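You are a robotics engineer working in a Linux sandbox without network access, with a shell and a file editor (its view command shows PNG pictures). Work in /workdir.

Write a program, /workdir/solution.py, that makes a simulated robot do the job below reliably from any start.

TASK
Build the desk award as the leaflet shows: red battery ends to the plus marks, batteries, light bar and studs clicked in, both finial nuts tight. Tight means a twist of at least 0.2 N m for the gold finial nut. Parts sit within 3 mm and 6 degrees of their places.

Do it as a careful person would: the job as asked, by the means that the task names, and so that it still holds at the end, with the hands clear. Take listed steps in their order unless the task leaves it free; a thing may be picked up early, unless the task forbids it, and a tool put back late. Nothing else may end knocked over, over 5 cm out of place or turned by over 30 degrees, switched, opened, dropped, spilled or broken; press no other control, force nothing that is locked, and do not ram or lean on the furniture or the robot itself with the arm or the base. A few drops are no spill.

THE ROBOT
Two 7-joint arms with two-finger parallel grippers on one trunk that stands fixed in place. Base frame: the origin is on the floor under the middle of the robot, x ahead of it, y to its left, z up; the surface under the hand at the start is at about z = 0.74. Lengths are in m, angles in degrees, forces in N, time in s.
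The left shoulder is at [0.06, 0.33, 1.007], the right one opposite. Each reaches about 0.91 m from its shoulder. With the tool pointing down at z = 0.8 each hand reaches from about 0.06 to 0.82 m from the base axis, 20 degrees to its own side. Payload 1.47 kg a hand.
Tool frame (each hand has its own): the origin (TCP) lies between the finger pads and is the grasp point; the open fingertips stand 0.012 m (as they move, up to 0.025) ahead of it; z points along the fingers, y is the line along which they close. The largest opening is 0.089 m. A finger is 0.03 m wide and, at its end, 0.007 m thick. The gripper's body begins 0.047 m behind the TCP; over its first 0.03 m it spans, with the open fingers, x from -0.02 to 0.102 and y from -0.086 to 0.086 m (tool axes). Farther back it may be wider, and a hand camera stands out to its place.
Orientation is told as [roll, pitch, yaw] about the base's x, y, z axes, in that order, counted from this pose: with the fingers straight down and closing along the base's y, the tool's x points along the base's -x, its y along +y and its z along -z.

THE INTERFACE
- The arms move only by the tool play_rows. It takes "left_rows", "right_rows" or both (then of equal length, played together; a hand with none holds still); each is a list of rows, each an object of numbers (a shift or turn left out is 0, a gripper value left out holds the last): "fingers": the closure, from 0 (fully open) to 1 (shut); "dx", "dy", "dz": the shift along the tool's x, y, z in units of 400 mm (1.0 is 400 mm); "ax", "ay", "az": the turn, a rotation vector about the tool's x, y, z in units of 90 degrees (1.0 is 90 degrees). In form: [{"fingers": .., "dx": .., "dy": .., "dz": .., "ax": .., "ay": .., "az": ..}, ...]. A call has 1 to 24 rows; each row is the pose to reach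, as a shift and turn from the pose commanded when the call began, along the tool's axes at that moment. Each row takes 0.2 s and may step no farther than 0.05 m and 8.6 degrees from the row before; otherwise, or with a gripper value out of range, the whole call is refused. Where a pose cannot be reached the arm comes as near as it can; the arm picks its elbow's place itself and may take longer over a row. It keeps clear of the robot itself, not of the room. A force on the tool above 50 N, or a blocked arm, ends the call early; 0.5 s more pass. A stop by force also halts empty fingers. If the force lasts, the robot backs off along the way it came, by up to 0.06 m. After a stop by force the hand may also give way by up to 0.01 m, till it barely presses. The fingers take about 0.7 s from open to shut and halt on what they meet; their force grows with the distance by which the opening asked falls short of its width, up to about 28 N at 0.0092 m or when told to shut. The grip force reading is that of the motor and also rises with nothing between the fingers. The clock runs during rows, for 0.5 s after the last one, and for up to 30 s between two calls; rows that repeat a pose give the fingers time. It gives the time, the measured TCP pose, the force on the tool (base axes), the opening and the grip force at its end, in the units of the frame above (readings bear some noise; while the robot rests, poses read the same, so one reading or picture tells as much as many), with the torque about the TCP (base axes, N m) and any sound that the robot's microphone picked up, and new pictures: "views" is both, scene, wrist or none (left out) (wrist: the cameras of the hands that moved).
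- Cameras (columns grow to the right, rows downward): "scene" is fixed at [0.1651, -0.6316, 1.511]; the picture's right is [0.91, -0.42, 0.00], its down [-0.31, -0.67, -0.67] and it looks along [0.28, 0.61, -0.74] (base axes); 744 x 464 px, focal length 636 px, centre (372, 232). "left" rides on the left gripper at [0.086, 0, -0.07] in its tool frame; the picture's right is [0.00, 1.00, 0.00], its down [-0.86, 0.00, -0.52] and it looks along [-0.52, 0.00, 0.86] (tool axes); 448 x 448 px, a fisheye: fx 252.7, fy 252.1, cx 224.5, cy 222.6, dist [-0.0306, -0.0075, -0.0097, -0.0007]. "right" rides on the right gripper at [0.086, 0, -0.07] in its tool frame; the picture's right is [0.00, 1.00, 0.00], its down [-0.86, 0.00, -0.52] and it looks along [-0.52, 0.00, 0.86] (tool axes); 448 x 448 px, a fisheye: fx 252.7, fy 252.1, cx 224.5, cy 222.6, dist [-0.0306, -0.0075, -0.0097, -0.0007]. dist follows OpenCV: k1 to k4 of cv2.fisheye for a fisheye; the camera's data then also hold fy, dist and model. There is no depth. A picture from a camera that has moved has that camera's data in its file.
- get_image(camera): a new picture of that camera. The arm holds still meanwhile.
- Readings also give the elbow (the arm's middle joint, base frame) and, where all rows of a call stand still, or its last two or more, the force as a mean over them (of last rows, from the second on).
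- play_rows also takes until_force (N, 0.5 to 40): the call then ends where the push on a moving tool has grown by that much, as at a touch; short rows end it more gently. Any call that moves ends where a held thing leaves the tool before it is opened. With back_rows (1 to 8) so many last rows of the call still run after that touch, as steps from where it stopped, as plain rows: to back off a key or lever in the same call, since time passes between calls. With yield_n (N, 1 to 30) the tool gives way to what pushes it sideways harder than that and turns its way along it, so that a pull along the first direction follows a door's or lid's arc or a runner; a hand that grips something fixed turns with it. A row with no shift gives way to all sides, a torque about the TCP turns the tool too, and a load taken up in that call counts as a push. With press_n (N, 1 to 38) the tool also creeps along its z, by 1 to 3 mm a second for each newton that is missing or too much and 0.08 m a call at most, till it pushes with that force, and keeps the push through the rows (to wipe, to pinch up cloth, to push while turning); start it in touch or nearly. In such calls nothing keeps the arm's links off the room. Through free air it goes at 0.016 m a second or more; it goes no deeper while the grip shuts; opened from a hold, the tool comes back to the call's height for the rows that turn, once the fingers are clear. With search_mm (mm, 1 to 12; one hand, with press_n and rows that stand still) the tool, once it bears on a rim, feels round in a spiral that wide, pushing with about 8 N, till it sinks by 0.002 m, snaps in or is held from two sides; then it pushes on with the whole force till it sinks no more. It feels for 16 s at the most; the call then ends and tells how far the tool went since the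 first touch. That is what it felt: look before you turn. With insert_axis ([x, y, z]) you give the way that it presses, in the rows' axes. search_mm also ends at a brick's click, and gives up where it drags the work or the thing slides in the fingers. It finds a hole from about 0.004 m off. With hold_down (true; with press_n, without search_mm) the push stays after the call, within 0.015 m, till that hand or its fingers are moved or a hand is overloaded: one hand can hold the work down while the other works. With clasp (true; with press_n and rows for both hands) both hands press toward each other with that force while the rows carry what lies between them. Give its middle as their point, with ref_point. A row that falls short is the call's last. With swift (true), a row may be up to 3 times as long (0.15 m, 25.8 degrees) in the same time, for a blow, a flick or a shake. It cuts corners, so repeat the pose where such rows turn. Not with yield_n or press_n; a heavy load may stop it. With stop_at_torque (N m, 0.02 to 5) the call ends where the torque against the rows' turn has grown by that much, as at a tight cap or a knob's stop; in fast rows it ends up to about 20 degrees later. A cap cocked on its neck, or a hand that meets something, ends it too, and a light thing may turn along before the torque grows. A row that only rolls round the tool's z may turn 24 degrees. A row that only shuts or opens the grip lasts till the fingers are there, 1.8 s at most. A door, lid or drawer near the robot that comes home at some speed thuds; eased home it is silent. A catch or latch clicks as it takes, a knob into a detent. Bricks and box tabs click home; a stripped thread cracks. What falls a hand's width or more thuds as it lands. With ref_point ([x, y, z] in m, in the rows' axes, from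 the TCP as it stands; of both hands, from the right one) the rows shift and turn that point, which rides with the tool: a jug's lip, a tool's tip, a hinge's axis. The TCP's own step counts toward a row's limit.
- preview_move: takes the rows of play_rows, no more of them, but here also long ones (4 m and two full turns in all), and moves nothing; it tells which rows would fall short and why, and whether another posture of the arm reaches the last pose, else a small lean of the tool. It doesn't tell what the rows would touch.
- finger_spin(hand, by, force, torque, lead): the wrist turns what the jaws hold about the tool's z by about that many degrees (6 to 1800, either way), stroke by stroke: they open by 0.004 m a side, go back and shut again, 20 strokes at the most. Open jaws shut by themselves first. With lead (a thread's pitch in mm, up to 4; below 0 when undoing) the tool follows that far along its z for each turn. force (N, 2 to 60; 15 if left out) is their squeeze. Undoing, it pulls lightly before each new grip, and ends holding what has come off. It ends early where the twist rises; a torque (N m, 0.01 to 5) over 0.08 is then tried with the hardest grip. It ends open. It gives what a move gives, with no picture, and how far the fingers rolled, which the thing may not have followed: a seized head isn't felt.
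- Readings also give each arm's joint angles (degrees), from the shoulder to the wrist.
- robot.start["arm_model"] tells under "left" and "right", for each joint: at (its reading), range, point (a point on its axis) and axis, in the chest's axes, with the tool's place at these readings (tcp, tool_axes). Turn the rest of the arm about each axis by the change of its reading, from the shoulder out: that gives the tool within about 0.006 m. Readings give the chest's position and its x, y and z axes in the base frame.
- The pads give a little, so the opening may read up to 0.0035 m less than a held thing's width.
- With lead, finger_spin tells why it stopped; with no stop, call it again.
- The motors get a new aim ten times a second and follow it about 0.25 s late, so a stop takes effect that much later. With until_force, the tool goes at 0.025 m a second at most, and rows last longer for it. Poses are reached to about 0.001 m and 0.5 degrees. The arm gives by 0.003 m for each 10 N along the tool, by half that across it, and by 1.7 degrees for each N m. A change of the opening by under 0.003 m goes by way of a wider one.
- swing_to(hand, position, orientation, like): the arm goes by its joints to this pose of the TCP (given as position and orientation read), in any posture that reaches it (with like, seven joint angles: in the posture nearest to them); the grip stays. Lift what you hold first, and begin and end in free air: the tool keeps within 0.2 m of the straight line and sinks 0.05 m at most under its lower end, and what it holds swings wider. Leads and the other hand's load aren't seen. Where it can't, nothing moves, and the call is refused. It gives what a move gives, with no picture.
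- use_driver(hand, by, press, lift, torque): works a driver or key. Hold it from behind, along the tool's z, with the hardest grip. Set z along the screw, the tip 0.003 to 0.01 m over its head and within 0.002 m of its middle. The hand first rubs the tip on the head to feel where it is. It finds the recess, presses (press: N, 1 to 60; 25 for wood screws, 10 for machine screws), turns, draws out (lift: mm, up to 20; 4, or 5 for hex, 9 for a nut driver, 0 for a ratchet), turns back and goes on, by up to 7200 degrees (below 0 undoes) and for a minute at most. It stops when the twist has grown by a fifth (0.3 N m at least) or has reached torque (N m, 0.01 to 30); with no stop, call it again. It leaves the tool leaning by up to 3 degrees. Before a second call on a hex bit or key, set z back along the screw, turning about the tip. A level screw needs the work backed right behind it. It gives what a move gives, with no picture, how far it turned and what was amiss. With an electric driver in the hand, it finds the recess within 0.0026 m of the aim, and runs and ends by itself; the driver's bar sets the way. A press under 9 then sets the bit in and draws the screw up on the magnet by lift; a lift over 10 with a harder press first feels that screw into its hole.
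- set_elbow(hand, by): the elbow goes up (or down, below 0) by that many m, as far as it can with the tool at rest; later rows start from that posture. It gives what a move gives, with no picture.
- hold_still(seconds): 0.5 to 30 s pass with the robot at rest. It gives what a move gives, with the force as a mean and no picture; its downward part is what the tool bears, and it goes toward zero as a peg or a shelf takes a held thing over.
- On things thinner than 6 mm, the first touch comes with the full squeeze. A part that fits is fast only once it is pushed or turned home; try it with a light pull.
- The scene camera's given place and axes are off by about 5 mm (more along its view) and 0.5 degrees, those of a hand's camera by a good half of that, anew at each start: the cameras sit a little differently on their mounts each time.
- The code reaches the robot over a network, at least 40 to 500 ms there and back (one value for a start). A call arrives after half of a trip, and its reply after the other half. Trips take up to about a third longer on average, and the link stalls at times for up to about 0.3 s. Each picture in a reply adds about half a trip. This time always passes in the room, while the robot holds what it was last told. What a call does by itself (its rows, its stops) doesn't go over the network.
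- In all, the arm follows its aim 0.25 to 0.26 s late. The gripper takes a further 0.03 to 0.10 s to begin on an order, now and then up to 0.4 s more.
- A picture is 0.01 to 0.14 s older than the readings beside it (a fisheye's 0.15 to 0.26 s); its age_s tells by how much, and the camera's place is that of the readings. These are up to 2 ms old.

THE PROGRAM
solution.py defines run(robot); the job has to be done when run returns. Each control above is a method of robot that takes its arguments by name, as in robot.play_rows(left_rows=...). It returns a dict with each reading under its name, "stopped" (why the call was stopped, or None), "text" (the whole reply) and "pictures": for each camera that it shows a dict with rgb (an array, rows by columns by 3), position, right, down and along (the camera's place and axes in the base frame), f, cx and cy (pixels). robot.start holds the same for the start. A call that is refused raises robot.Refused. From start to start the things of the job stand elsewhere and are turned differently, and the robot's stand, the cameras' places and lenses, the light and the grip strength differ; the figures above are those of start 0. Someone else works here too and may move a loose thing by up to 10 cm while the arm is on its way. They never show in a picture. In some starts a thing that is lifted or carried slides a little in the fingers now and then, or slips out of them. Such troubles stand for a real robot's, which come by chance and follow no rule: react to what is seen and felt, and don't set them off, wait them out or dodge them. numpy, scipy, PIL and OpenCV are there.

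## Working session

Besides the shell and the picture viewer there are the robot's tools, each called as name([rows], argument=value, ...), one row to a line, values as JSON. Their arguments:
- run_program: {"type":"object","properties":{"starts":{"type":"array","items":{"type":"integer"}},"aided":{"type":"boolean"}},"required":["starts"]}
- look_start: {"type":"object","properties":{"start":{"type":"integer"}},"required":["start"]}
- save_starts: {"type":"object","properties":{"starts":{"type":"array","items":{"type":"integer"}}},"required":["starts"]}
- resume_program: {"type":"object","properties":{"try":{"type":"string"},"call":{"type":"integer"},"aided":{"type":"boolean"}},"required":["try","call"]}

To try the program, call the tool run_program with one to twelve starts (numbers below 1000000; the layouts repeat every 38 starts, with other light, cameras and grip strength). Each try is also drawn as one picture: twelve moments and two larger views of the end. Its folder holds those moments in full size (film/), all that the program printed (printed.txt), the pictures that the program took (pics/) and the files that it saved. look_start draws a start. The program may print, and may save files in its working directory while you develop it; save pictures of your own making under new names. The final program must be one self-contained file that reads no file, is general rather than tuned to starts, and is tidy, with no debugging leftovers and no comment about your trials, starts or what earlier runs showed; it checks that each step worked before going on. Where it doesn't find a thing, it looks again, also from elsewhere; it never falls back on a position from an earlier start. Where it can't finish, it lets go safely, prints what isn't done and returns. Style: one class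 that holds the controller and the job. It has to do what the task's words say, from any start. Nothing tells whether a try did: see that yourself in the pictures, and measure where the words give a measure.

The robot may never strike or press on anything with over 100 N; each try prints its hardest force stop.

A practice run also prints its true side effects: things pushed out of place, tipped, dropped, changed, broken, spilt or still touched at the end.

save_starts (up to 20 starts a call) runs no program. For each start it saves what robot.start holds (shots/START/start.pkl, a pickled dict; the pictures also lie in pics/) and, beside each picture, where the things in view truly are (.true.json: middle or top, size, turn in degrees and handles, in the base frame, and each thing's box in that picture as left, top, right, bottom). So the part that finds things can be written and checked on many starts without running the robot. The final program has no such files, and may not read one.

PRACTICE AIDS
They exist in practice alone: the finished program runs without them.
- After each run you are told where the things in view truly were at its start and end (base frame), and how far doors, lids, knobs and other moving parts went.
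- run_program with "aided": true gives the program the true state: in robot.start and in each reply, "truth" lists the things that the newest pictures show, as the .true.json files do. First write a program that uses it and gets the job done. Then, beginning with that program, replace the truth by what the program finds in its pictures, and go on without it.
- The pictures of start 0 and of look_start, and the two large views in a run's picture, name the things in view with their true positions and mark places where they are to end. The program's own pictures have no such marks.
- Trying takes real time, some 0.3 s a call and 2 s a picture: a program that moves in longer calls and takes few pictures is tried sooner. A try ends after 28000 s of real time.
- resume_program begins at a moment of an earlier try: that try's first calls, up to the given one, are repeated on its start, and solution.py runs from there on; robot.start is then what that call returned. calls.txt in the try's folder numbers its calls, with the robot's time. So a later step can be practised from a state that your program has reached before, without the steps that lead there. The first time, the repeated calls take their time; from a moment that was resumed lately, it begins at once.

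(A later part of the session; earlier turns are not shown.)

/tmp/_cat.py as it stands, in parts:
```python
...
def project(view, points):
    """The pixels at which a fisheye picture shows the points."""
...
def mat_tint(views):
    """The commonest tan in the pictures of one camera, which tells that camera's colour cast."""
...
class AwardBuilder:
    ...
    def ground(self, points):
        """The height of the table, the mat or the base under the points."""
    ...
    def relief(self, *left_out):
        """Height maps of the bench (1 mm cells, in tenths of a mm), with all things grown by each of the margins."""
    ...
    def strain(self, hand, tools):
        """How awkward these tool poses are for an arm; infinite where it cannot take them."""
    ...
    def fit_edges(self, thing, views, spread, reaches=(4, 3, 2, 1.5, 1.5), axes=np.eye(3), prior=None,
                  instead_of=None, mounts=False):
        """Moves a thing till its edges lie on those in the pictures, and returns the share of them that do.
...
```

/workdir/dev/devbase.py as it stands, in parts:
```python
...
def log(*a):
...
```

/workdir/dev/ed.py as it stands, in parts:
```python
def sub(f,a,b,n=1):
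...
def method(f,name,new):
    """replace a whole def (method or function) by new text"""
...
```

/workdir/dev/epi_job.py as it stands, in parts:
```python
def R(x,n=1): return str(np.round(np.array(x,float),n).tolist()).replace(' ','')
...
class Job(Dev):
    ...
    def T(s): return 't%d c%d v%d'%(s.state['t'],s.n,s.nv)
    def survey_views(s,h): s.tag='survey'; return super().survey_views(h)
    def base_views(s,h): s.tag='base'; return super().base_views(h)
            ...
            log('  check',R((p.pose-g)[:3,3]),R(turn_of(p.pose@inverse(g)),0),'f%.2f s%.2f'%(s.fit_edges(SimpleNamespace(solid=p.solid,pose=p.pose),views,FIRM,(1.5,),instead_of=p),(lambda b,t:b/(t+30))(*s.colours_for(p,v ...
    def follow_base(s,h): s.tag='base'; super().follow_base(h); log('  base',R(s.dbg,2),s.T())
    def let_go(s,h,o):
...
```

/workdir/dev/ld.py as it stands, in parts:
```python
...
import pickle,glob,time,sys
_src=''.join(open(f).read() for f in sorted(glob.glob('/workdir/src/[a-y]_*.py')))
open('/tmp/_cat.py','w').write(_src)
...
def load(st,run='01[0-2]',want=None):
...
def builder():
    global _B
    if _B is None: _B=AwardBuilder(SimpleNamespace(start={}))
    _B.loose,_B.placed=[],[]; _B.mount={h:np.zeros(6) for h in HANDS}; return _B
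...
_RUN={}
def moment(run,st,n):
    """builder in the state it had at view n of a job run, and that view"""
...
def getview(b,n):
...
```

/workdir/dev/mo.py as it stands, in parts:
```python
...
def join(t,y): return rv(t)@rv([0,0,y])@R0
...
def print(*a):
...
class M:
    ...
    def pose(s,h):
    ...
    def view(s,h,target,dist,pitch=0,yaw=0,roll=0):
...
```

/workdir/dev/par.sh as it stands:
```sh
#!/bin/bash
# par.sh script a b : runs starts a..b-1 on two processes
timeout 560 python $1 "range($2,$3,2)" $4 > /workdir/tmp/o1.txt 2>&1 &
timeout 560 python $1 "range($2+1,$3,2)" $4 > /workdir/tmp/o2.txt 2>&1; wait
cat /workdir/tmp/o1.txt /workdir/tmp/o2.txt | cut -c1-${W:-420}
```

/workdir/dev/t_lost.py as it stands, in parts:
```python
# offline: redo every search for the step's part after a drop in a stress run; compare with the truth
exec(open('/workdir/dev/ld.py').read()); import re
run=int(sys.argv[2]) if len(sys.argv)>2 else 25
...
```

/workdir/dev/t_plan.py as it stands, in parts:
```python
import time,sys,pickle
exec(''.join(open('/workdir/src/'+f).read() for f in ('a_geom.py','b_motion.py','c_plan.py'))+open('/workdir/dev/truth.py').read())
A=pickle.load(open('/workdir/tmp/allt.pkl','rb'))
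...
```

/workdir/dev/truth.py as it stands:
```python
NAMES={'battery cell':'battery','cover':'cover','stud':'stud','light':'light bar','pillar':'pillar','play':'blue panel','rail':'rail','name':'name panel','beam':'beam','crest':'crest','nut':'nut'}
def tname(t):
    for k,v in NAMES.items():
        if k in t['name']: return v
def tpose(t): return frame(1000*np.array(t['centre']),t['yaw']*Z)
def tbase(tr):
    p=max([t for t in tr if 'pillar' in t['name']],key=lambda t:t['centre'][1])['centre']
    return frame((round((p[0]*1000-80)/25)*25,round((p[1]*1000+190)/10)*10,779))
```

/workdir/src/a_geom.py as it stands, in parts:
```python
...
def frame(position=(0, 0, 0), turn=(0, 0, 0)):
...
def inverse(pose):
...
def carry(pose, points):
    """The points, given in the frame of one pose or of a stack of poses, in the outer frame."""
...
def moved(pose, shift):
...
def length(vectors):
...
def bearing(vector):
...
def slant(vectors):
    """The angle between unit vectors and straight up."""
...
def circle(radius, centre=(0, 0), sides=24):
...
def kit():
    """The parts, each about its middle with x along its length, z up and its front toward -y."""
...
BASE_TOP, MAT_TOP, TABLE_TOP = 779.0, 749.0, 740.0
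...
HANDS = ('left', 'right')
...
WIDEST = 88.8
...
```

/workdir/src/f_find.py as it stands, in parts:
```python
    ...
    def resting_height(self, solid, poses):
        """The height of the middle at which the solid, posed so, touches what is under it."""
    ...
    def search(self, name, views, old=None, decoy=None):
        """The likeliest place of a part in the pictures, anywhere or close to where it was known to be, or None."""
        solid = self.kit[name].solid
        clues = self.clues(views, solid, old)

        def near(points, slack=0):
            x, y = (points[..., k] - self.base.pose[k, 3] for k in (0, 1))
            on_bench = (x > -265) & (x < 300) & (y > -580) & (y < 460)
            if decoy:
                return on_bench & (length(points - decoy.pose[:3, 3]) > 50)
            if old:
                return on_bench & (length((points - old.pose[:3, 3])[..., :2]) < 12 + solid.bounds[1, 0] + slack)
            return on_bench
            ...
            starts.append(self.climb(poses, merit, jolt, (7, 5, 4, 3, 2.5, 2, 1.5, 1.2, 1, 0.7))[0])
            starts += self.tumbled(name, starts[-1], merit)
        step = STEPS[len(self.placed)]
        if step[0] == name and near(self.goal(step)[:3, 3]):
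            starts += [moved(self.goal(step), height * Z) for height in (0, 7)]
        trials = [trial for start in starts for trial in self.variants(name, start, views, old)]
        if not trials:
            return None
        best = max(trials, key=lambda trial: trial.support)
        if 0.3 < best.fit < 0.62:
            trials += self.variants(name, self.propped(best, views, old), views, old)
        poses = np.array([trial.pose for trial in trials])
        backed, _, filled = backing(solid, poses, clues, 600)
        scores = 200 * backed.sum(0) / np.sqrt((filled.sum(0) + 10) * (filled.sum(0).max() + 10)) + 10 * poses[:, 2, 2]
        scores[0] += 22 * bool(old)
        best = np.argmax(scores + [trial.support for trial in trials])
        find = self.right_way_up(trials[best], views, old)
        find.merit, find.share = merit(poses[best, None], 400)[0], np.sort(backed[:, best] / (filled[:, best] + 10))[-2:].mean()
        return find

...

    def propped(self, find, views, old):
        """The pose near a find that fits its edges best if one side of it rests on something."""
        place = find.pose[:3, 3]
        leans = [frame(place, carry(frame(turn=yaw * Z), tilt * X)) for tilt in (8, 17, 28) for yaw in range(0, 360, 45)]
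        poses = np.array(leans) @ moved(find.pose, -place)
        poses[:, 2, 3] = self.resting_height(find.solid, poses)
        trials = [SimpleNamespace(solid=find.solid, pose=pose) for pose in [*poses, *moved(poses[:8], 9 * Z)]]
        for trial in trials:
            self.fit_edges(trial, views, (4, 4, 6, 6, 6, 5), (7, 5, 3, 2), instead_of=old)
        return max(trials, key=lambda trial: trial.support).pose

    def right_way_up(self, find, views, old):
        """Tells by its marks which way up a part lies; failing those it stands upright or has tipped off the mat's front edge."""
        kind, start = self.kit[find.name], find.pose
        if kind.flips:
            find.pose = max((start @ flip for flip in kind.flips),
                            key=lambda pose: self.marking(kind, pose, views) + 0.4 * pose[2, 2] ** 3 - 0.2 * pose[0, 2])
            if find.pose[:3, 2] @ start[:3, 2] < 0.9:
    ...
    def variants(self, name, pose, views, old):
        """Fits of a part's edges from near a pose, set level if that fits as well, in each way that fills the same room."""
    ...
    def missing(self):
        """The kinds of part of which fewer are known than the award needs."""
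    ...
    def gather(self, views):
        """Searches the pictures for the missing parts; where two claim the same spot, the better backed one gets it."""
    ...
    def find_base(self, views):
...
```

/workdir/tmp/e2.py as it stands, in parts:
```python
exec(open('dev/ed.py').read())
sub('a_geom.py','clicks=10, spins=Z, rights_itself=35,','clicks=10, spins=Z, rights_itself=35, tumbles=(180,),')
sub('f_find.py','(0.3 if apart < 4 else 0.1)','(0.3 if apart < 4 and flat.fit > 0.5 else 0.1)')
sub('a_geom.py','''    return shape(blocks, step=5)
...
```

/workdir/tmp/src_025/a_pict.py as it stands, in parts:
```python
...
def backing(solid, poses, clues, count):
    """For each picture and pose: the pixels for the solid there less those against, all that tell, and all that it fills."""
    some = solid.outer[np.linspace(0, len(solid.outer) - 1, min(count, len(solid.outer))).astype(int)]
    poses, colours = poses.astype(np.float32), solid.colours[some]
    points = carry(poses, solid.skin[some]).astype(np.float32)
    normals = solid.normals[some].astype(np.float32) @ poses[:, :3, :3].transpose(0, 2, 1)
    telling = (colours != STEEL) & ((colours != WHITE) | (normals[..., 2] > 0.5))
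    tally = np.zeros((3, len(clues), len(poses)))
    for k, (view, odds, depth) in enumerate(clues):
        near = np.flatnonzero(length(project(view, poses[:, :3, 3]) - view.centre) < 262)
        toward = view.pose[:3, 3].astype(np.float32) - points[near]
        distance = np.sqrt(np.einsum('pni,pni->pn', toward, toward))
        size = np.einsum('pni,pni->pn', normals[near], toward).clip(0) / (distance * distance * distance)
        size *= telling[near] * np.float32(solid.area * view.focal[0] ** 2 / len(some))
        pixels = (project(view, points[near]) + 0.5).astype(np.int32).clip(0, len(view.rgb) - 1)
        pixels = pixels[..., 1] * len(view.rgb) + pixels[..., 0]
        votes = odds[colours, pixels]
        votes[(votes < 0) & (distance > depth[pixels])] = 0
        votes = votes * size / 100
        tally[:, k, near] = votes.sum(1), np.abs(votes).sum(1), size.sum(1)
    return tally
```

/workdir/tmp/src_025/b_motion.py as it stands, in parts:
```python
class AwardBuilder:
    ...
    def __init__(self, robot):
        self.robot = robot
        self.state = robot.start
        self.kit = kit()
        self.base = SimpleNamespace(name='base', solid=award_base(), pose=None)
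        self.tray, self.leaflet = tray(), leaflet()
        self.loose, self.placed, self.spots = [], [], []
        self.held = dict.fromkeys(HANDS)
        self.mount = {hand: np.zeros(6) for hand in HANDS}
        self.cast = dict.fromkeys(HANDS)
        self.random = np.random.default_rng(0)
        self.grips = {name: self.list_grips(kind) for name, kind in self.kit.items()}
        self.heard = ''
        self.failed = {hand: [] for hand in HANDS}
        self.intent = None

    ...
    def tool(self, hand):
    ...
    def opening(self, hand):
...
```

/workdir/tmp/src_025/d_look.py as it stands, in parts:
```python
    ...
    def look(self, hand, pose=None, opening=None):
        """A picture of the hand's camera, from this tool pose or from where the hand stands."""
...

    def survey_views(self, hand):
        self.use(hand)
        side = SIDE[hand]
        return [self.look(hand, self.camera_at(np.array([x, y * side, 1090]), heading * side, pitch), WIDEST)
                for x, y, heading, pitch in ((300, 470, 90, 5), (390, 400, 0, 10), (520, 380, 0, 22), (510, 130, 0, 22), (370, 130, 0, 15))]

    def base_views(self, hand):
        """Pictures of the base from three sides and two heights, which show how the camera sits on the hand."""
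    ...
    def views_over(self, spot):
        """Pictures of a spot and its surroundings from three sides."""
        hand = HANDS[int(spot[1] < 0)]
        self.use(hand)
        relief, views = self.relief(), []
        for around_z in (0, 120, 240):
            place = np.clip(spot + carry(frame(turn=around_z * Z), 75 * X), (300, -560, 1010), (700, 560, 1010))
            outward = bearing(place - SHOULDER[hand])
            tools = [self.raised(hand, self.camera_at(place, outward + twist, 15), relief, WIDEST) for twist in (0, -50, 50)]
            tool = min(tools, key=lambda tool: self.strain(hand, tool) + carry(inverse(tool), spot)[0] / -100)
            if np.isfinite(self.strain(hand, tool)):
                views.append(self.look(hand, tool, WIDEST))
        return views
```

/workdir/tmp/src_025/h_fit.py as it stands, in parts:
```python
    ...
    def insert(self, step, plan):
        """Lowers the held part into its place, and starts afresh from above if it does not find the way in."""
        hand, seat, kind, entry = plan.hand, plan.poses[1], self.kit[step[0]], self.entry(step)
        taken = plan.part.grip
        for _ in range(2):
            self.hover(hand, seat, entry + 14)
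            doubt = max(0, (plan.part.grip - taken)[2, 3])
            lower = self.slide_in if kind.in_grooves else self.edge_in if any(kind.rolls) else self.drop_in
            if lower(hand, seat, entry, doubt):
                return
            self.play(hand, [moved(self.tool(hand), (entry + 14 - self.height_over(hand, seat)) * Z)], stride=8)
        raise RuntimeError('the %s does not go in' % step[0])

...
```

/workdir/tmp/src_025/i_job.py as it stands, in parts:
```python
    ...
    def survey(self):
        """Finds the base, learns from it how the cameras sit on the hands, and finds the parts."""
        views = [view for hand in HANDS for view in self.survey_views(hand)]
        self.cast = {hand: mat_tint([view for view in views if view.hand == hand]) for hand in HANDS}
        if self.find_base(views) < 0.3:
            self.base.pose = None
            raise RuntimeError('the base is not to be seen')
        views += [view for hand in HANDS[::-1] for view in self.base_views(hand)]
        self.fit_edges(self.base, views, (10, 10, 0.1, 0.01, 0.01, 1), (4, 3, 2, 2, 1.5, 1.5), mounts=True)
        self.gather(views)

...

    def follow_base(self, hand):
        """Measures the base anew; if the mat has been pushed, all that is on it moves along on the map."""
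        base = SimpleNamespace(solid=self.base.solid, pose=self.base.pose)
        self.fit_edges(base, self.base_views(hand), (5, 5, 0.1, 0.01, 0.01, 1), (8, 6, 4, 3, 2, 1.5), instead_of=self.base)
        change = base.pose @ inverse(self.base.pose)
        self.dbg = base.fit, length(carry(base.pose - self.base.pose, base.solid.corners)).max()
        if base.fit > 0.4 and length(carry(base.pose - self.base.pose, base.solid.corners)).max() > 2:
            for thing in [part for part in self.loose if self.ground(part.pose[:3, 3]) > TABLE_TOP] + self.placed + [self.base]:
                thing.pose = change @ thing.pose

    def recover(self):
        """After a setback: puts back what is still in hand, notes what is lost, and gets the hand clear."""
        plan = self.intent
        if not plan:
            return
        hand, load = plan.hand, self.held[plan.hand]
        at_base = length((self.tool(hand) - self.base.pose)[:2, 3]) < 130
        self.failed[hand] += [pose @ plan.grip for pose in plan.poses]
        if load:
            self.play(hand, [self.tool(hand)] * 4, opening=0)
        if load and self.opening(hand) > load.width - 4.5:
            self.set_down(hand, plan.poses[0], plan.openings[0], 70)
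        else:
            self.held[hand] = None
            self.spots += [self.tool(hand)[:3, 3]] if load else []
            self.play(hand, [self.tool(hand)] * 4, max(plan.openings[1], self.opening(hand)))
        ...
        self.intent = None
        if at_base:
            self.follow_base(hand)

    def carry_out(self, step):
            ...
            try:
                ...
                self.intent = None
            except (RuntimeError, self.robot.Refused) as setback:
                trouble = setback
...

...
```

```bash
cd /workdir; cat > tmp/e3.py <<'EOF'
exec(open('dev/ed.py').read())
sub('f_find.py','''        best = max(trials, key=lambda trial: trial.support)
        if 0.3 < best.fit < 0.62:
            trials += self.variants(name, self.propped(best, views, old), views, old)
''','''        for _ in range(2):
            best = max(trials, key=lambda trial: trial.support)
            if 0.3 < best.fit < 0.65:
                trials += self.variants(name, self.propped(best, views, old), views, old)
''')
method('f_find.py','propped','''
    def propped(self, find, views, old):
        """The pose near a find that fits its edges best if one side of it rests on something."""
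        place, views = find.pose[:3, 3], self.facing(views, find.pose)
        leans = [frame(place, tilt * np.append(axis, 0)) for axis in circle(1, sides=8)
                 for tilt in self.random.uniform((4, 14, 28), (14, 28, 50))]
        poses = np.array(leans) @ moved(find.pose, -place)
        poses[:, 2, 3] = self.resting_height(find.solid, poses)
        trials = [SimpleNamespace(solid=find.solid, pose=pose) for pose in [*poses, *moved(poses[::3], 9 * Z)]]
        for trial in trials:
            self.fit_edges(trial, views, (4, 4, 6, 6, 6, 5), (7, 5, 3, 2), instead_of=old)
        return max(trials, key=lambda trial: trial.support).pose

    @staticmethod
    def facing(views, pose):
        return [view for view in views if length(project(view, pose[:3, 3]) - view.centre) < 280]
''')
sub('f_find.py','''        solid = self.kit[name].solid
        views = [view for view in views if length(project(view, pose[:3, 3]) - view.centre) < 280]
''','''        solid, views = self.kit[name].solid, self.facing(views, pose)
''')
sub('dev/ld.py',"glob.glob('/workdir/src/[a-y]_*.py')","glob.glob('/workdir/%s/[a-y]_*.py'%os.environ.get('SRC','src'))")
EOF
python tmp/e3.py
cat > dev/t_reg.py <<'EOF'
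# regression: redo the survey's gather and all close-ups of a normal run
exec(open('/workdir/dev/ld.py').read())
run=int(sys.argv[2])
def err(f,views):
    c=[t for v in views for t in v.truth or [] if tname(t)==f.name]
    if not c: return None
    t=min(c,key=lambda t:length(1000*np.array(t['centre'])-f.pose[:3,3]))
    return length(f.pose[:3,3]-1000*np.array(t['centre'])),0 if f.name=='battery' else abs(slant(f.pose[:3,2])-t['tilt'])
for st in eval(sys.argv[1]):
    b,_=moment(run,st,17); V=list(_RUN.values())[0][0]; n=next(i for i,v in enumerate(V) if v['tag']=='close')
    b,_=moment(run,st,n); b.loose=[]; t0=time.process_time(); views=[getview(b,i) for i in range(n)]; b.gather(views); t1=time.process_time()
    E=[(p.name,err(p,views)) for p in b.loose]; row=['miss%s'%b.missing()]+['%s %.0f/%.0f'%(k,*e) for k,e in E if e and (e[0]>4 or e[1]>7)]; es=[]; row.append('||')
    for i in range(n,len(V)-2):
        if V[i]['tag']==V[i+1]['tag']=='close' and V[i+2]['tag']=='pick':
            b,_=moment(run,st,i); cv=[getview(b,i),getview(b,i+1)]
            p=min(b.loose,key=lambda p:length(carry(inverse(cv[1].tool),p.pose[:3,3])[:2]))
            f=b.search(p.name,cv,p); e=f and err(f,cv)
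            if e: es.append(e[0])
            if not f or e and (e[0]>2.5 or e[1]>6): row.append('%s v%d %s'%(p.name,i,f and '%.1f/%.0f'%e))
    print(st,'%.0fs %.0fs mean %.2f'%(t1-t0,time.process_time()-t1,np.mean(es)),' '.join(row),flush=True)
EOF
(SRC=tmp/src_025 timeout 570 python dev/t_reg.py "[299,300,301,302,271,294,275,266,269,272]" 24 > tmp/r_old.txt 2>&1 &) ; timeout 570 python dev/t_reg.py "[299,300,301,302,271,294,275,266,269,272]" 24 > tmp/r_new.txt 2>&1; cat tmp/r_old.txt; echo; cat tmp/r_new.txt
```

```text
299 27s 11s mean 1.41 miss[] ||
300 29s 12s mean 0.88 miss[] ||
301 27s 8s mean 1.18 miss[] ||
302 31s 9s mean 1.44 miss[] ||
271 31s 11s mean 1.05 miss[] ||
294 31s 11s mean 1.03 miss[] stud 1/7 ||
275 25s 10s mean 1.11 miss[] ||
266 33s 11s mean 1.27 miss[] ||
269 33s 11s mean 1.42 miss[] stud 1/108 ||
272 30s 8s mean 0.89 miss[] ||

299 68s 16s mean 1.41 miss[] ||
300 46s 22s mean 0.88 miss[] ||
301 60s 15s mean 1.18 miss[] ||
302 45s 15s mean 1.47 miss[] ||
271 56s 20s mean 1.05 miss[] ||
294 66s 20s mean 1.03 miss[] stud 1/7 ||
275 72s 18s mean 1.11 miss[] ||
```

```bash
cd /workdir; cat tmp/r_new.txt; diff -r tmp/src_025 src | head -150
```

```text
299 68s 16s mean 1.41 miss[] ||
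300 46s 22s mean 0.88 miss[] ||
301 60s 15s mean 1.18 miss[] ||
302 45s 15s mean 1.47 miss[] ||
271 56s 20s mean 1.05 miss[] ||
294 66s 20s mean 1.03 miss[] stud 1/7 ||
275 72s 18s mean 1.11 miss[] ||
diff -r tmp/src_025/a_geom.py src/a_geom.py
231c231
<             clicks=10, spins=Z, rights_itself=35,
---
>             clicks=10, spins=Z, rights_itself=35, tumbles=(180,),
296c296
<     """What is fixed to the mat round the base: pegs, stands and corner stops."""
---
>     """What is fixed to the mat round the base: pegs, stands, corner stops and pins."""
303a304
>     blocks += [prism(circle(3, (80, y), 12), (-30, -13), STEEL) for y in (-190, -260)]
diff -r tmp/src_025/c_plan.py src/c_plan.py
8a9,19
>     def support(self, points):
>         """Like the ground, but with the hollows of the base and the low parts that are fitted to it."""
>         heights = self.ground(points)
>         floors = [(carry(self.base.pose, hollow.corners), 0) for hollow in self.base.solid.hollows]
>         tops = [(carry(part.pose, part.solid.blocks[0].corners), 1) for part in self.placed if part.pose[2, 3] < BASE_TOP + 30]
>         for corners, end in floors + tops:
>             low, high = corners.min(0), corners.max(0)
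>             inside = (np.abs(points - (low + high) / 2) < (high - low) / 2 + 2 - 4 * end)[..., :2].all(-1)
>             heights = np.where(inside, (low, high)[end][2], heights)
>         return heights
> 
diff -r tmp/src_025/e_see.py src/e_see.py
12c12
<         return [thing for thing in [self.base] + fixed + self.placed + self.loose if thing is not left_out]
---
>         return [thing for thing in [self.base] + self.placed + fixed + self.loose if thing is not left_out]
20a21
>         closed = any(part.name == 'cover' for part in self.placed)
34,35c35,42
<                 passes_for_gold = thing.name == 'pillar' or thing.name == 'cover' and not self.is_among(thing, self.placed)
<                 for colour in set(own) & {*thing.solid.colours, *[GOLD] * passes_for_gold}:
---
>                 colours = set(thing.solid.colours)
>                 if thing.name == 'pillar' or thing.name == 'cover' and not closed:
>                     colours.add(GOLD)
>                 elif thing.name == 'base' and closed:
>                     colours.remove(WHITE)
>                 elif thing.name == 'cover':
>                     odds[WALNUT, pixels] = view.odds[WALNUT, pixels]
>                 for colour in colours.intersection(own):
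diff -r tmp/src_025/f_find.py src/f_find.py
28c28
<         """The height of the middle at which the solid, posed so, touches mat, table or base."""
---
>         """The height of the middle at which the solid, posed so, touches what is under it."""
30c30
<         return poses[..., 2, 3] + (self.ground(points) - points[..., 2]).max(-1)
---
>         return poses[..., 2, 3] + (self.support(points) - points[..., 2]).max(-1)
54c54,55
<         heights = MAT_TOP - 2 - carry(poses, solid.corners)[..., 2].min(1) + spots[:, 2]
---
>         floors = self.support(eyes[drawn] + lines[drawn] * (BASE_TOP + 5 - eyes[drawn, 2:]) / lines[drawn, 2:])
>         heights = np.maximum(floors, MAT_TOP - 2) - carry(poses, solid.corners)[..., 2].min(1) + spots[:, 2]
75c76
<             lift = poses[:, 2, 3] - self.ground(poses[:, :3, 3]) - np.diff(solid.bounds, axis=0)[0, lying] / 2
---
>             lift = poses[:, 2, 3] - self.support(poses[:, :3, 3]) - np.diff(solid.bounds, axis=0)[0, lying] / 2
90a92,94
>         step = STEPS[len(self.placed)]
>         if step[0] == name and near(self.goal(step)[:3, 3]):
>             starts += [moved(self.goal(step), height * Z) for height in (0, 7)]
93a98,101
>         for _ in range(2):
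>             best = max(trials, key=lambda trial: trial.support)
>             if 0.3 < best.fit < 0.65:
>                 trials += self.variants(name, self.propped(best, views, old), views, old)
113a122,137
>     def propped(self, find, views, old):
>         """The pose near a find that fits its edges best if one side of it rests on something."""
>         place, views = find.pose[:3, 3], self.facing(views, find.pose)
>         leans = [frame(place, tilt * np.append(axis, 0)) for axis in circle(1, sides=8)
>                  for tilt in self.random.uniform((4, 14, 28), (14, 28, 50))]
>         poses = np.array(leans) @ moved(find.pose, -place)
>         poses[:, 2, 3] = self.resting_height(find.solid, poses)
>         trials = [SimpleNamespace(solid=find.solid, pose=pose) for pose in [*poses, *moved(poses[::3], 9 * Z)]]
>         for trial in trials:
>             self.fit_edges(trial, views, (4, 4, 6, 6, 6, 5), (7, 5, 3, 2), instead_of=old)
>         return max(trials, key=lambda trial: trial.support).pose
> 
>     @staticmethod
>     def facing(views, pose):
>         return [view for view in views if length(project(view, pose[:3, 3]) - view.centre) < 280]
> 
143,144c167
<         solid = self.kit[name].solid
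<         views = [view for view in views if length(project(view, pose[:3, 3]) - view.centre) < 280]
---
>         solid, views = self.kit[name].solid, self.facing(views, pose)
151,152c174,175
<             steady = corners[:, 2].min() < self.ground(level[:3, 3]) + 1
<             if flat.fit > best.fit - steady * (0.3 if apart < 4 else 0.1):
---
>             steady = corners[:, 2].min() < self.support(level[:3, 3]) + 1
>             if flat.fit > best.fit - steady * (0.3 if apart < 4 and flat.fit > 0.5 else 0.1):
```

```bash
cd /workdir; cat > tmp/e4.py <<'EOF'
exec(open('dev/ed.py').read())
sub('f_find.py','if 0.3 < best.fit < 0.65:','if len(views) < 6 and 0.3 < best.fit < 0.65:')
sub('d_look.py','''        """Pictures of a spot and its surroundings from three sides."""''','''        """Pictures of a spot from three sides, from high enough to clear a part that has fallen on the pillars."""''')
sub('d_look.py','''        relief, views = self.relief(), []
        for around_z in (0, 120, 240):
            place = np.clip(spot + carry(frame(turn=around_z * Z), 75 * X), (300, -560, 1010), (700, 560, 1010))
''','''        relief, views = self.relief(), []
        height = 1070 if len(self.placed) > 7 and length((spot - self.base.pose[:3, 3])[:2]) < 200 else 1010
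        for around_z in (0, 120, 240):
            place = np.clip(spot + carry(frame(turn=around_z * Z), 75 * X), (300, -560, height), (700, 560, height))
''')
sub('d_look.py','''            if np.isfinite(self.strain(hand, tool)):
                views.append(self.look(hand, tool, WIDEST))
        return views''','''            if np.isfinite(self.strain(hand, tool)):
                views.append(self.look(hand, tool, WIDEST))
        return views or self.survey_views(hand)''')
sub('d_look.py','def survey_views(self, hand):\n','def survey_views(self, hand, ahead=0):\n        """Pictures of the half of the bench on this hand\'s side."""\n')
sub('d_look.py','np.array([x, y * side, 1090])','np.array([x + ahead, y * side, 1090])')
sub('i_job.py','''        views = [view for hand in HANDS for view in self.survey_views(hand)]
        self.cast = {hand: mat_tint([view for view in views if view.hand == hand]) for hand in HANDS}
        if self.find_base(views) < 0.3:
            self.base.pose = None
            raise RuntimeError('the base is not to be seen')
''','''        for ahead in (0, 40, -25):
            views = [view for hand in HANDS for view in self.survey_views(hand, ahead)]
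            self.cast = {hand: mat_tint([view for view in views if view.hand == hand]) for hand in HANDS}
            if self.find_base(views) > 0.3:
                break
            self.base.pose, self.mount = None, {hand: np.zeros(6) for hand in HANDS}
        else:
            raise RuntimeError('the base is not to be seen')
''')
method('i_job.py','follow_base','''
    def follow_base(self, hand):
        """Measures the base anew; if the mat has been pushed, all that is on it moves along on the map."""
        views = self.base_views(hand)
        stayed, pushed = (SimpleNamespace(solid=self.base.solid, pose=self.base.pose) for _ in range(2))
        self.fit_edges(stayed, views, (0.2, 0.2, 0.1, 0.01, 0.01, 0.1), (2, 1.5), instead_of=self.base)
        self.fit_edges(pushed, views, (6, 6, 0.1, 0.01, 0.01, 1.5), (14, 11, 8, 6, 4, 3, 2, 1.5), instead_of=self.base)
        if pushed.fit > max(0.4, stayed.fit + 0.1):
            change = pushed.pose @ inverse(self.base.pose)
            for thing in [part for part in self.loose if self.ground(part.pose[:3, 3]) > TABLE_TOP] + self.placed + [self.base]:
                thing.pose = change @ thing.pose
''')
sub('i_job.py','''        if load and self.opening(hand) > load.width - 4.5:
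            self.set_down''','''        lost = load and self.opening(hand) < load.width - 4.5
        if load and not lost:
            self.set_down''')
sub('i_job.py','self.spots += [self.tool(hand)[:3, 3]] if load else []','self.spots += [self.tool(hand)[:3, 3]] if lost else []')
sub('i_job.py','        if at_base:\n','        if at_base and not lost:\n')
sub('i_job.py','except (RuntimeError, self.robot.Refused) as','except self.setbacks as',0)
sub('b_motion.py','''        self.state = robot.start
''','''        self.setbacks = RuntimeError, ValueError, robot.Refused
        self.state = robot.start
''')
sub('dev/epi_job.py',"def follow_base(s,h): s.tag='base'; super().follow_base(h); log('  base',R(s.dbg,2),s.T())","def follow_base(s,h): s.tag='base'; p=s.base.pose; super().follow_base(h); log('  base',R((s.base.pose-p)[:3,3]),s.T())")
sub('dev/epi_job.py',"def survey_views(s,h): s.tag='survey'; return super().survey_views(h)","def survey_views(s,*h): s.tag='survey'; return super().survey_views(*h)")
sub('dev/ld.py',"SimpleNamespace(start={})","SimpleNamespace(start={},Refused=KeyError)")
EOF
python tmp/e4.py
cat > dev/t_fb.py <<'EOF'
# follow_base offline: on every triple of later 'base' views, with and without a faked shift of the map
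exec(open('/workdir/dev/ld.py').read())
run=int(sys.argv[2]); rng=np.random.default_rng(1)
for st in eval(sys.argv[1]):
    b,_=moment(run,st,17); V=list(_RUN.values())[0][0]; row=[]
    ks=[i for i in range(18,len(V)-3) if V[i]['tag']=='base' and V[i-1]['tag']!='base'][:4]
    for k in ks:
        r=[]
        for d in (0,2.5,6,12):
            b,_=moment(run,st,k); true=b.base.pose.copy(); views=[getview(b,i) for i in range(k,k+3) if V[i]['tag']=='base']
            a=rng.uniform(0,6.3); s=d*np.array([np.cos(a),np.sin(a),0])
            for t in b.loose+b.placed+[b.base]: t.pose=moved(t.pose,s)
            b.base_views=lambda h:views; b.follow_base('left'); r.append('%.1f'%length(carry(b.base.pose-true,b.base.solid.corners)).max())
        row.append('/'.join(r))
    print(st,*row,flush=True)
EOF
timeout 400 dev/par.sh dev/t_fb.py 304 316 25
```

```text
304 0.0/0.8/0.9/12.0 0.0/0.8/1.2/12.0 0.0/2.9/6.0/12.0 0.0/2.4/1.0/6.8
306 0.0/0.4/0.4/12.0 0.0/0.6/0.6/12.0
308 0.0/0.7/0.7/0.7 0.0/1.1/1.1/1.1 0.0/1.0/1.1/1.0 0.0/1.0/0.9/12.0
310 0.0/0.8/0.8/0.9 1.5/1.9/2.0/1.5 0.5/0.4/0.6/6.6 4.8/2.5/6.0/12.0
312 0.0/0.2/0.2/12.0 0.0/0.1/0.1/0.1 0.0/0.4/0.4/0.4 0.0/0.1/0.1/12.0
314 0.0/1.8/2.2/12.0 0.0/1.8/2.3/2.0 2.5/2.4/1.6/2.3 1.8/1.8/1.8/12.0
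305 0.0/1.0/1.0/12.0 0.0/0.9/0.9/12.0 0.0/2.5/1.1/12.0 0.0/1.4/1.4/12.0
307 0.0/0.2/0.2/0.2 0.0/0.3/0.3/0.4 0.0/2.5/0.2/0.2 0.0/0.3/0.3/12.0
309 0.0/2.5/2.0/12.0 0.0/1.3/1.3/12.0 0.0/0.4/0.4/0.4 0.0/1.3/1.3/12.0
311 0.0/1.2/1.2/1.2 0.0/2.5/1.7/1.6 1.2/1.3/1.3/12.0 0.0/2.5/2.8/2.8
313 0.0/2.5/0.7/0.7 0.0/0.8/0.8/12.0 0.0/0.5/2.7/12.0 0.0/1.1/1.1/12.0
315 0.0/0.9/0.9/0.9 0.0/0.9/0.9/0.9 0.0/0.6/0.6/0.7 0.0/0.8/0.8/12.0
```

```bash
cd /workdir; cat > tmp/e5.py <<'EOF'
exec(open('dev/ed.py').read())
method('i_job.py','follow_base','''
    def follow_base(self, hand):
        """Measures the base anew; if the mat has been pushed, all that is on it moves along on the map."""
        views, shifts_tried = self.base_views(hand), [(0, 0, 0), *itertools.product((0, -10, 10), (0, -10, 10), [0])]
        stayed, *trials = (SimpleNamespace(solid=self.base.solid, pose=moved(self.base.pose, shift)) for shift in shifts_tried)
        self.fit_edges(stayed, views, (0.2, 0.2, 0.1, 0.01, 0.01, 0.1), (2, 1.5), instead_of=self.base)
        for trial in trials:
            self.fit_edges(trial, views, (5, 5, 0.1, 0.01, 0.01, 1.5), (8, 6, 4, 3, 2, 1.5), instead_of=self.base)
        pushed = max(trials, key=lambda trial: trial.fit)
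        if pushed.fit > max(0.4, stayed.fit + 0.12):
            change = pushed.pose @ inverse(self.base.pose)
            for thing in [part for part in self.loose if self.ground(part.pose[:3, 3]) > TABLE_TOP] + self.placed + [self.base]:
                thing.pose = change @ thing.pose
''')
EOF
python tmp/e5.py; timeout 500 dev/par.sh dev/t_fb.py 304 316 25
```

```text
304 0.0/0.8/0.9/0.8 0.0/0.7/1.4/12.0 0.0/2.9/6.0/12.0 0.0/5.8/0.8/6.9
306 0.0/0.4/0.4/0.4 0.0/0.6/0.6/0.6
308 0.0/0.7/0.7/0.7 0.0/1.1/1.1/1.1 0.0/1.0/1.1/1.0 0.0/1.0/0.9/0.8
310 0.0/0.8/0.8/0.9 1.5/1.9/1.9/1.5 0.0/0.4/0.7/6.1 14.2/2.5/6.0/12.0
312 0.0/0.2/0.2/0.2 0.0/0.1/0.1/0.1 0.0/0.4/0.4/0.4 0.0/0.1/0.1/0.1
314 0.0/1.7/2.2/1.5 0.0/1.7/2.4/2.0 2.4/2.4/1.2/2.2 4.9/5.1/3.0/12.0
305 0.0/1.0/1.0/1.0 0.0/0.9/0.9/0.9 0.0/2.5/6.0/12.0 0.0/1.4/1.5/12.0
307 0.0/0.3/0.2/0.2 0.0/0.3/0.3/0.2 0.0/2.5/3.2/0.2 0.0/0.3/6.0/0.7
309 0.0/2.5/1.9/2.0 0.0/1.3/1.3/1.2 0.0/0.4/0.4/0.4 0.0/1.3/1.3/1.3
311 0.0/1.2/1.2/1.2 0.0/2.5/1.7/1.6 1.2/1.3/1.3/12.0 5.6/6.0/3.0/3.6
313 0.0/2.5/0.7/0.8 0.0/0.8/0.8/0.9 0.0/0.6/0.8/0.4 0.0/1.1/4.1/1.1
315 0.0/0.9/0.9/0.9 0.0/0.9/0.9/0.9 0.0/0.6/0.6/0.7 0.0/0.8/0.8/0.8
```

```bash
cd /workdir; cat > dev/t_fb2.py <<'EOF'
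exec(open('/workdir/dev/ld.py').read())
run=int(sys.argv[2])
for st in eval(sys.argv[1]):
    b,_=moment(run,st,17); V=list(_RUN.values())[0][0]; row=[]; first=b.base.pose.copy()
    T=lambda k:next(t for i in range(k,k+3) for t in V[i]['truth'] or [] if 'base' in t['name'])
    t0=T(10)
    ks=[i for i in range(18,len(V)-3) if V[i]['tag']=='base' and V[i-1]['tag']!='base'][:9]
    for k in ks:
        b,_=moment(run,st,k); t=T(k); d=1000*(np.array(t['centre'])-t0['centre'])*(1,1,0)
        true=moved(first,d)@frame(turn=(t['yaw']-t0['yaw'])*Z)
        ch=true@inverse(b.base.pose)
        for th in b.placed+[b.base]: th.pose=ch@th.pose
        views=[getview(b,i) for i in range(k,k+3) if V[i]['tag']=='base']
        b.base_views=lambda h:views; b.follow_base('left')
        row.append('%.1f(%d,%d)'%(length(carry(b.base.pose-true,b.base.solid.corners)).max(),length(d),len(views)))
    print(st,*row,flush=True)
EOF
timeout 500 dev/par.sh dev/t_fb2.py 304 316 25
```

```text
Traceback (most recent call last):
  File "/workdir/dev/t_fb2.py", line 6, in <module>
    t0=T(10)
  File "/workdir/dev/t_fb2.py", line 5, in <lambda>
    T=lambda k:next(t for i in range(k,k+3) for t in V[i]['truth'] or [] if 'base' in t['name'])
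               ~~~~^^^^^^^^^^^^^^^^^^^^^^^^^^^^^^^^^^^^^^^^^^^^^^^^^^^^^^^^^^^^^^^^^^^^^^^^^^^^^
StopIteration
Traceback (most recent call last):
  File "/workdir/dev/t_fb2.py", line 6, in <module>
    t0=T(10)
  File "/workdir/dev/t_fb2.py", line 5, in <lambda>
    T=lambda k:next(t for i in range(k,k+3) for t in V[i]['truth'] or [] if 'base' in t['name'])
               ~~~~^^^^^^^^^^^^^^^^^^^^^^^^^^^^^^^^^^^^^^^^^^^^^^^^^^^^^^^^^^^^^^^^^^^^^^^^^^^^^
StopIteration
```

```bash
cd /workdir; cat > dev/t_fb2.py <<'EOF'
exec(open('/workdir/dev/ld.py').read())
run=int(sys.argv[2])
for st in eval(sys.argv[1]):
    b,_=moment(run,st,17); V=list(_RUN.values())[0][0]; row=[]; first=b.base.pose.copy()
    ks=[i for i in range(18,len(V)-3) if V[i]['tag']=='base' and V[i-1]['tag']!='base'][:7]
    for k in ks:
        b,_=moment(run,st,k); c=[t for i in range(k,k+3) for t in V[i]['truth'] or [] if tname(t)=='cover']
        d=(1000*np.array(c[0]['centre'])-carry(first,(-26,0,6.5)))[:2].round() if c and any(p.name=='cover' for p in b.placed) else None
        ch=first@inverse(b.base.pose)
        for th in b.placed+[b.base]: th.pose=ch@th.pose
        views=[getview(b,i) for i in range(k,k+3) if V[i]['tag']=='base']
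        b.base_views=lambda h:views; b.follow_base('left')
        e=length(carry(b.base.pose-first,b.base.solid.corners)).max()
        row.append('-' if e<.1 and (d is None or length(d)<2.5) else 'v%d:%s/%.1f true%s'%(k,(b.base.pose-first)[:2,3].round(1).tolist(),bearing(b.base.pose[:3,0]),d))
    print(st,*row,flush=True)
EOF
timeout 500 dev/par.sh dev/t_fb2.py 304 316 25
```

```text
304 - - - -
306 - -
308 - - - -
310 - v51:[-0.0, 1.2]/-0.2 true[-0. -0.] - v90:[1.2, -14.0]/-0.2 true[ -0. -15.] v131:[0.0, 0.0]/-0.0 true[ -0. -14.] v140:[-0.0, 0.0]/-0.0 true[ -0. -13.] v170:[0.4, -12.7]/0.6 true[ -0. -13.]
312 - - - - - - -
314 - - v108:[1.0, 1.7]/-0.2 true[0. 0.] - v150:[1.6, 0.0]/0.2 true[0. 0.]
305 - - - - - - -
307 - - - - - - -
309 - - - - - - -
311 - - v662:[0.5, -1.0]/-0.1 true[-1. -0.] v698:[5.4, 0.3]/-0.1 true[-1.  1.]
313 - - - - - v670:[6.2, 1.1]/-0.3 true[1. 0.] -
315 - - - -
```

```bash
cd /workdir; cat > tmp/e6.py <<'EOF'
exec(open('dev/ed.py').read())
method('i_job.py','follow_base','''
    def follow_base(self, hand):
        """Measures the base anew; if the mat has been pushed, all that is on it moves along on the map."""
        def move_to(pose):
            change = pose @ inverse(self.base.pose)
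            for thing in on_mat:
                thing.pose = change @ thing.pose

        def agreement(pose):
            move_to(pose)
            return np.mean([self.fit_edges(SimpleNamespace(solid=thing.solid, pose=thing.pose), views, [0.2] * 6, (1.5,), instead_of=thing)
                            for thing in [self.base] * 3 + self.placed])

        views, poses = self.base_views(hand), [self.base.pose]
        on_mat = [part for part in self.loose if self.ground(part.pose[:3, 3]) > TABLE_TOP] + self.placed + [self.base]
        for x, y in itertools.product((0, -10, 10), repeat=2):
            move_to(moved(poses[0], (x, y, 0)))
            self.fit_edges(self.base, views, (5, 5, 0.1, 0.01, 0.01, 1.5), (8, 6, 4, 3, 2, 1.5))
            found, self.base.pose = self.base.pose, moved(poses[0], (x, y, 0))
            poses.append(found)
        scores = np.array([agreement(pose) for pose in poses])
        self.dbg = scores
        move_to(poses[scores.argmax() if scores.max() > scores[0] + 0.1 else 0])
''')
sub('dev/t_fb2.py',"row.append('-' if","row.append('%.2f/%.2f'%(b.dbg[0],b.dbg[1:].max())); row.append('' if")
EOF
python tmp/e6.py; W=600 timeout 500 dev/par.sh dev/t_fb2.py 304 316 25
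```

```text
304 0.80/0.78  0.53/0.55  0.61/0.48  0.36/0.34 
306 0.81/0.81  0.71/0.75 
308 0.87/0.87  0.79/0.79  0.78/0.84  0.68/0.65 
310 0.73/0.77  0.64/0.73  0.66/0.71  0.27/0.55 v90:[1.2, -14.2]/0.2 true[ -0. -15.] 0.35/0.53 v131:[0.5, -13.2]/0.7 true[ -0. -14.] 0.34/0.51 v140:[0.7, -12.9]/0.8 true[ -0. -13.] 0.33/0.52 v170:[0.5, -12.8]/0.8 true[ -0. -13.]
312 0.61/0.61  0.88/0.88  0.65/0.67  0.86/0.86  0.86/0.87  0.65/0.65  0.64/0.64 
314 0.64/0.71  0.62/0.74 v71:[0.4, 1.7]/-0.0 true[0. 0.] 0.47/0.57  0.47/0.47  0.38/0.47 
305 0.50/0.52  0.50/0.51  0.53/0.57  0.52/0.55  0.53/0.47  0.51/0.57  0.57/0.58 
307 0.67/0.68  0.63/0.65  0.50/0.50  0.58/0.58  0.53/0.55  0.56/0.57  0.49/0.53 
309 0.58/0.65  0.76/0.74  0.67/0.74  0.77/0.72  0.62/0.65  0.74/0.70  0.63/0.69 
311 0.65/0.76 v577:[-0.7, 0.8]/-0.1 true[-2.  1.] 0.58/0.74 v600:[0.7, -1.3]/-0.1 true[-1. -0.] 0.46/0.56 v662:[0.5, -1.0]/-0.1 true[-1. -0.] 0.48/0.50 
313 0.64/0.66  0.62/0.64  0.60/0.61  0.56/0.48  0.56/0.44  0.38/0.47  0.36/0.46 
315 0.40/0.44  0.46/0.47  0.49/0.48  0.48/0.48 
```

```bash
cd /workdir; cat > tmp/e7.py <<'EOF'
exec(open('dev/ed.py').read())
method('i_job.py','follow_base','''
    def follow_base(self, hand):
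        """Measures the base anew; if the mat has been pushed, all that is on it moves along on the map."""
        def move_to(pose):
            change = pose @ inverse(self.base.pose)
            for thing in on_mat:
                thing.pose = change @ thing.pose

        def fitted(thing, spread, reaches):
            trial = SimpleNamespace(solid=thing.solid, pose=thing.pose)
            self.fit_edges(trial, views, spread, reaches, instead_of=thing)
            return trial

        views, poses, scores = self.base_views(hand), [self.base.pose], []
        on_mat = [part for part in self.loose if self.ground(part.pose[:3, 3]) > TABLE_TOP] + self.placed + [self.base]
        for shift in itertools.product((0, -10, 10), (0, -10, 10), [0]):
            move_to(moved(poses[0], shift))
            poses.append(fitted(self.base, (5, 5, 0.1, 0.01, 0.01, 1.5), (8, 6, 4, 3, 2, 1.5)).pose)
        for pose in poses:
            move_to(pose)
            scores.append(np.mean([fitted(thing, [0.2] * 6, (1.5,)).fit for thing in [self.base] * 3 + self.placed]))
        scores[0] += 0.13
        move_to(poses[np.argmax(scores)])
''')
sub('dev/t_fb2.py',"row.append('%.2f/%.2f'%(b.dbg[0],b.dbg[1:].max())); row.append('' if","row.append('-' if")
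sub('a_pict.py','''    return tally
''','''    return tally

''')
EOF
python tmp/e7.py; W=600 timeout 300 dev/par.sh dev/t_fb2.py 310 312 25; dev/mk.sh; python -m pyflakes solution.py 2>&1 | head; grep -n "dbg\|truth\|open(" solution.py | head; awk 'length>140' solution.py | wc -l; grep -n -B3 "^class \|# -----.* pictures\|# ----.* taking pictures" solution.py | cut -c1-80
```

```text
310 - - - v90:[1.2, -14.2]/0.2 true[ -0. -15.] v131:[0.5, -13.2]/0.7 true[ -0. -14.] v140:[0.7, -12.9]/0.8 true[ -0. -13.] v170:[0.5, -12.8]/0.8 true[ -0. -13.]
311 - v600:[0.7, -1.3]/-0.1 true[-1. -0.] - -
1878 solution.py
python3.13: No module named pyflakes
2
394-
395-
396-
397:# ---------------------------------------------------------------- pictures
--
573-    return tally
574-
575-
576:class AwardBuilder:
--
1033-            plans = plans or self.plan_shift(part) or self.plan_clearing(pa
1034-        return min(plans, key=lambda plan: plan.cost, default=None)
1035-
1036:    # ------------------------------------------------------------ taking p
```

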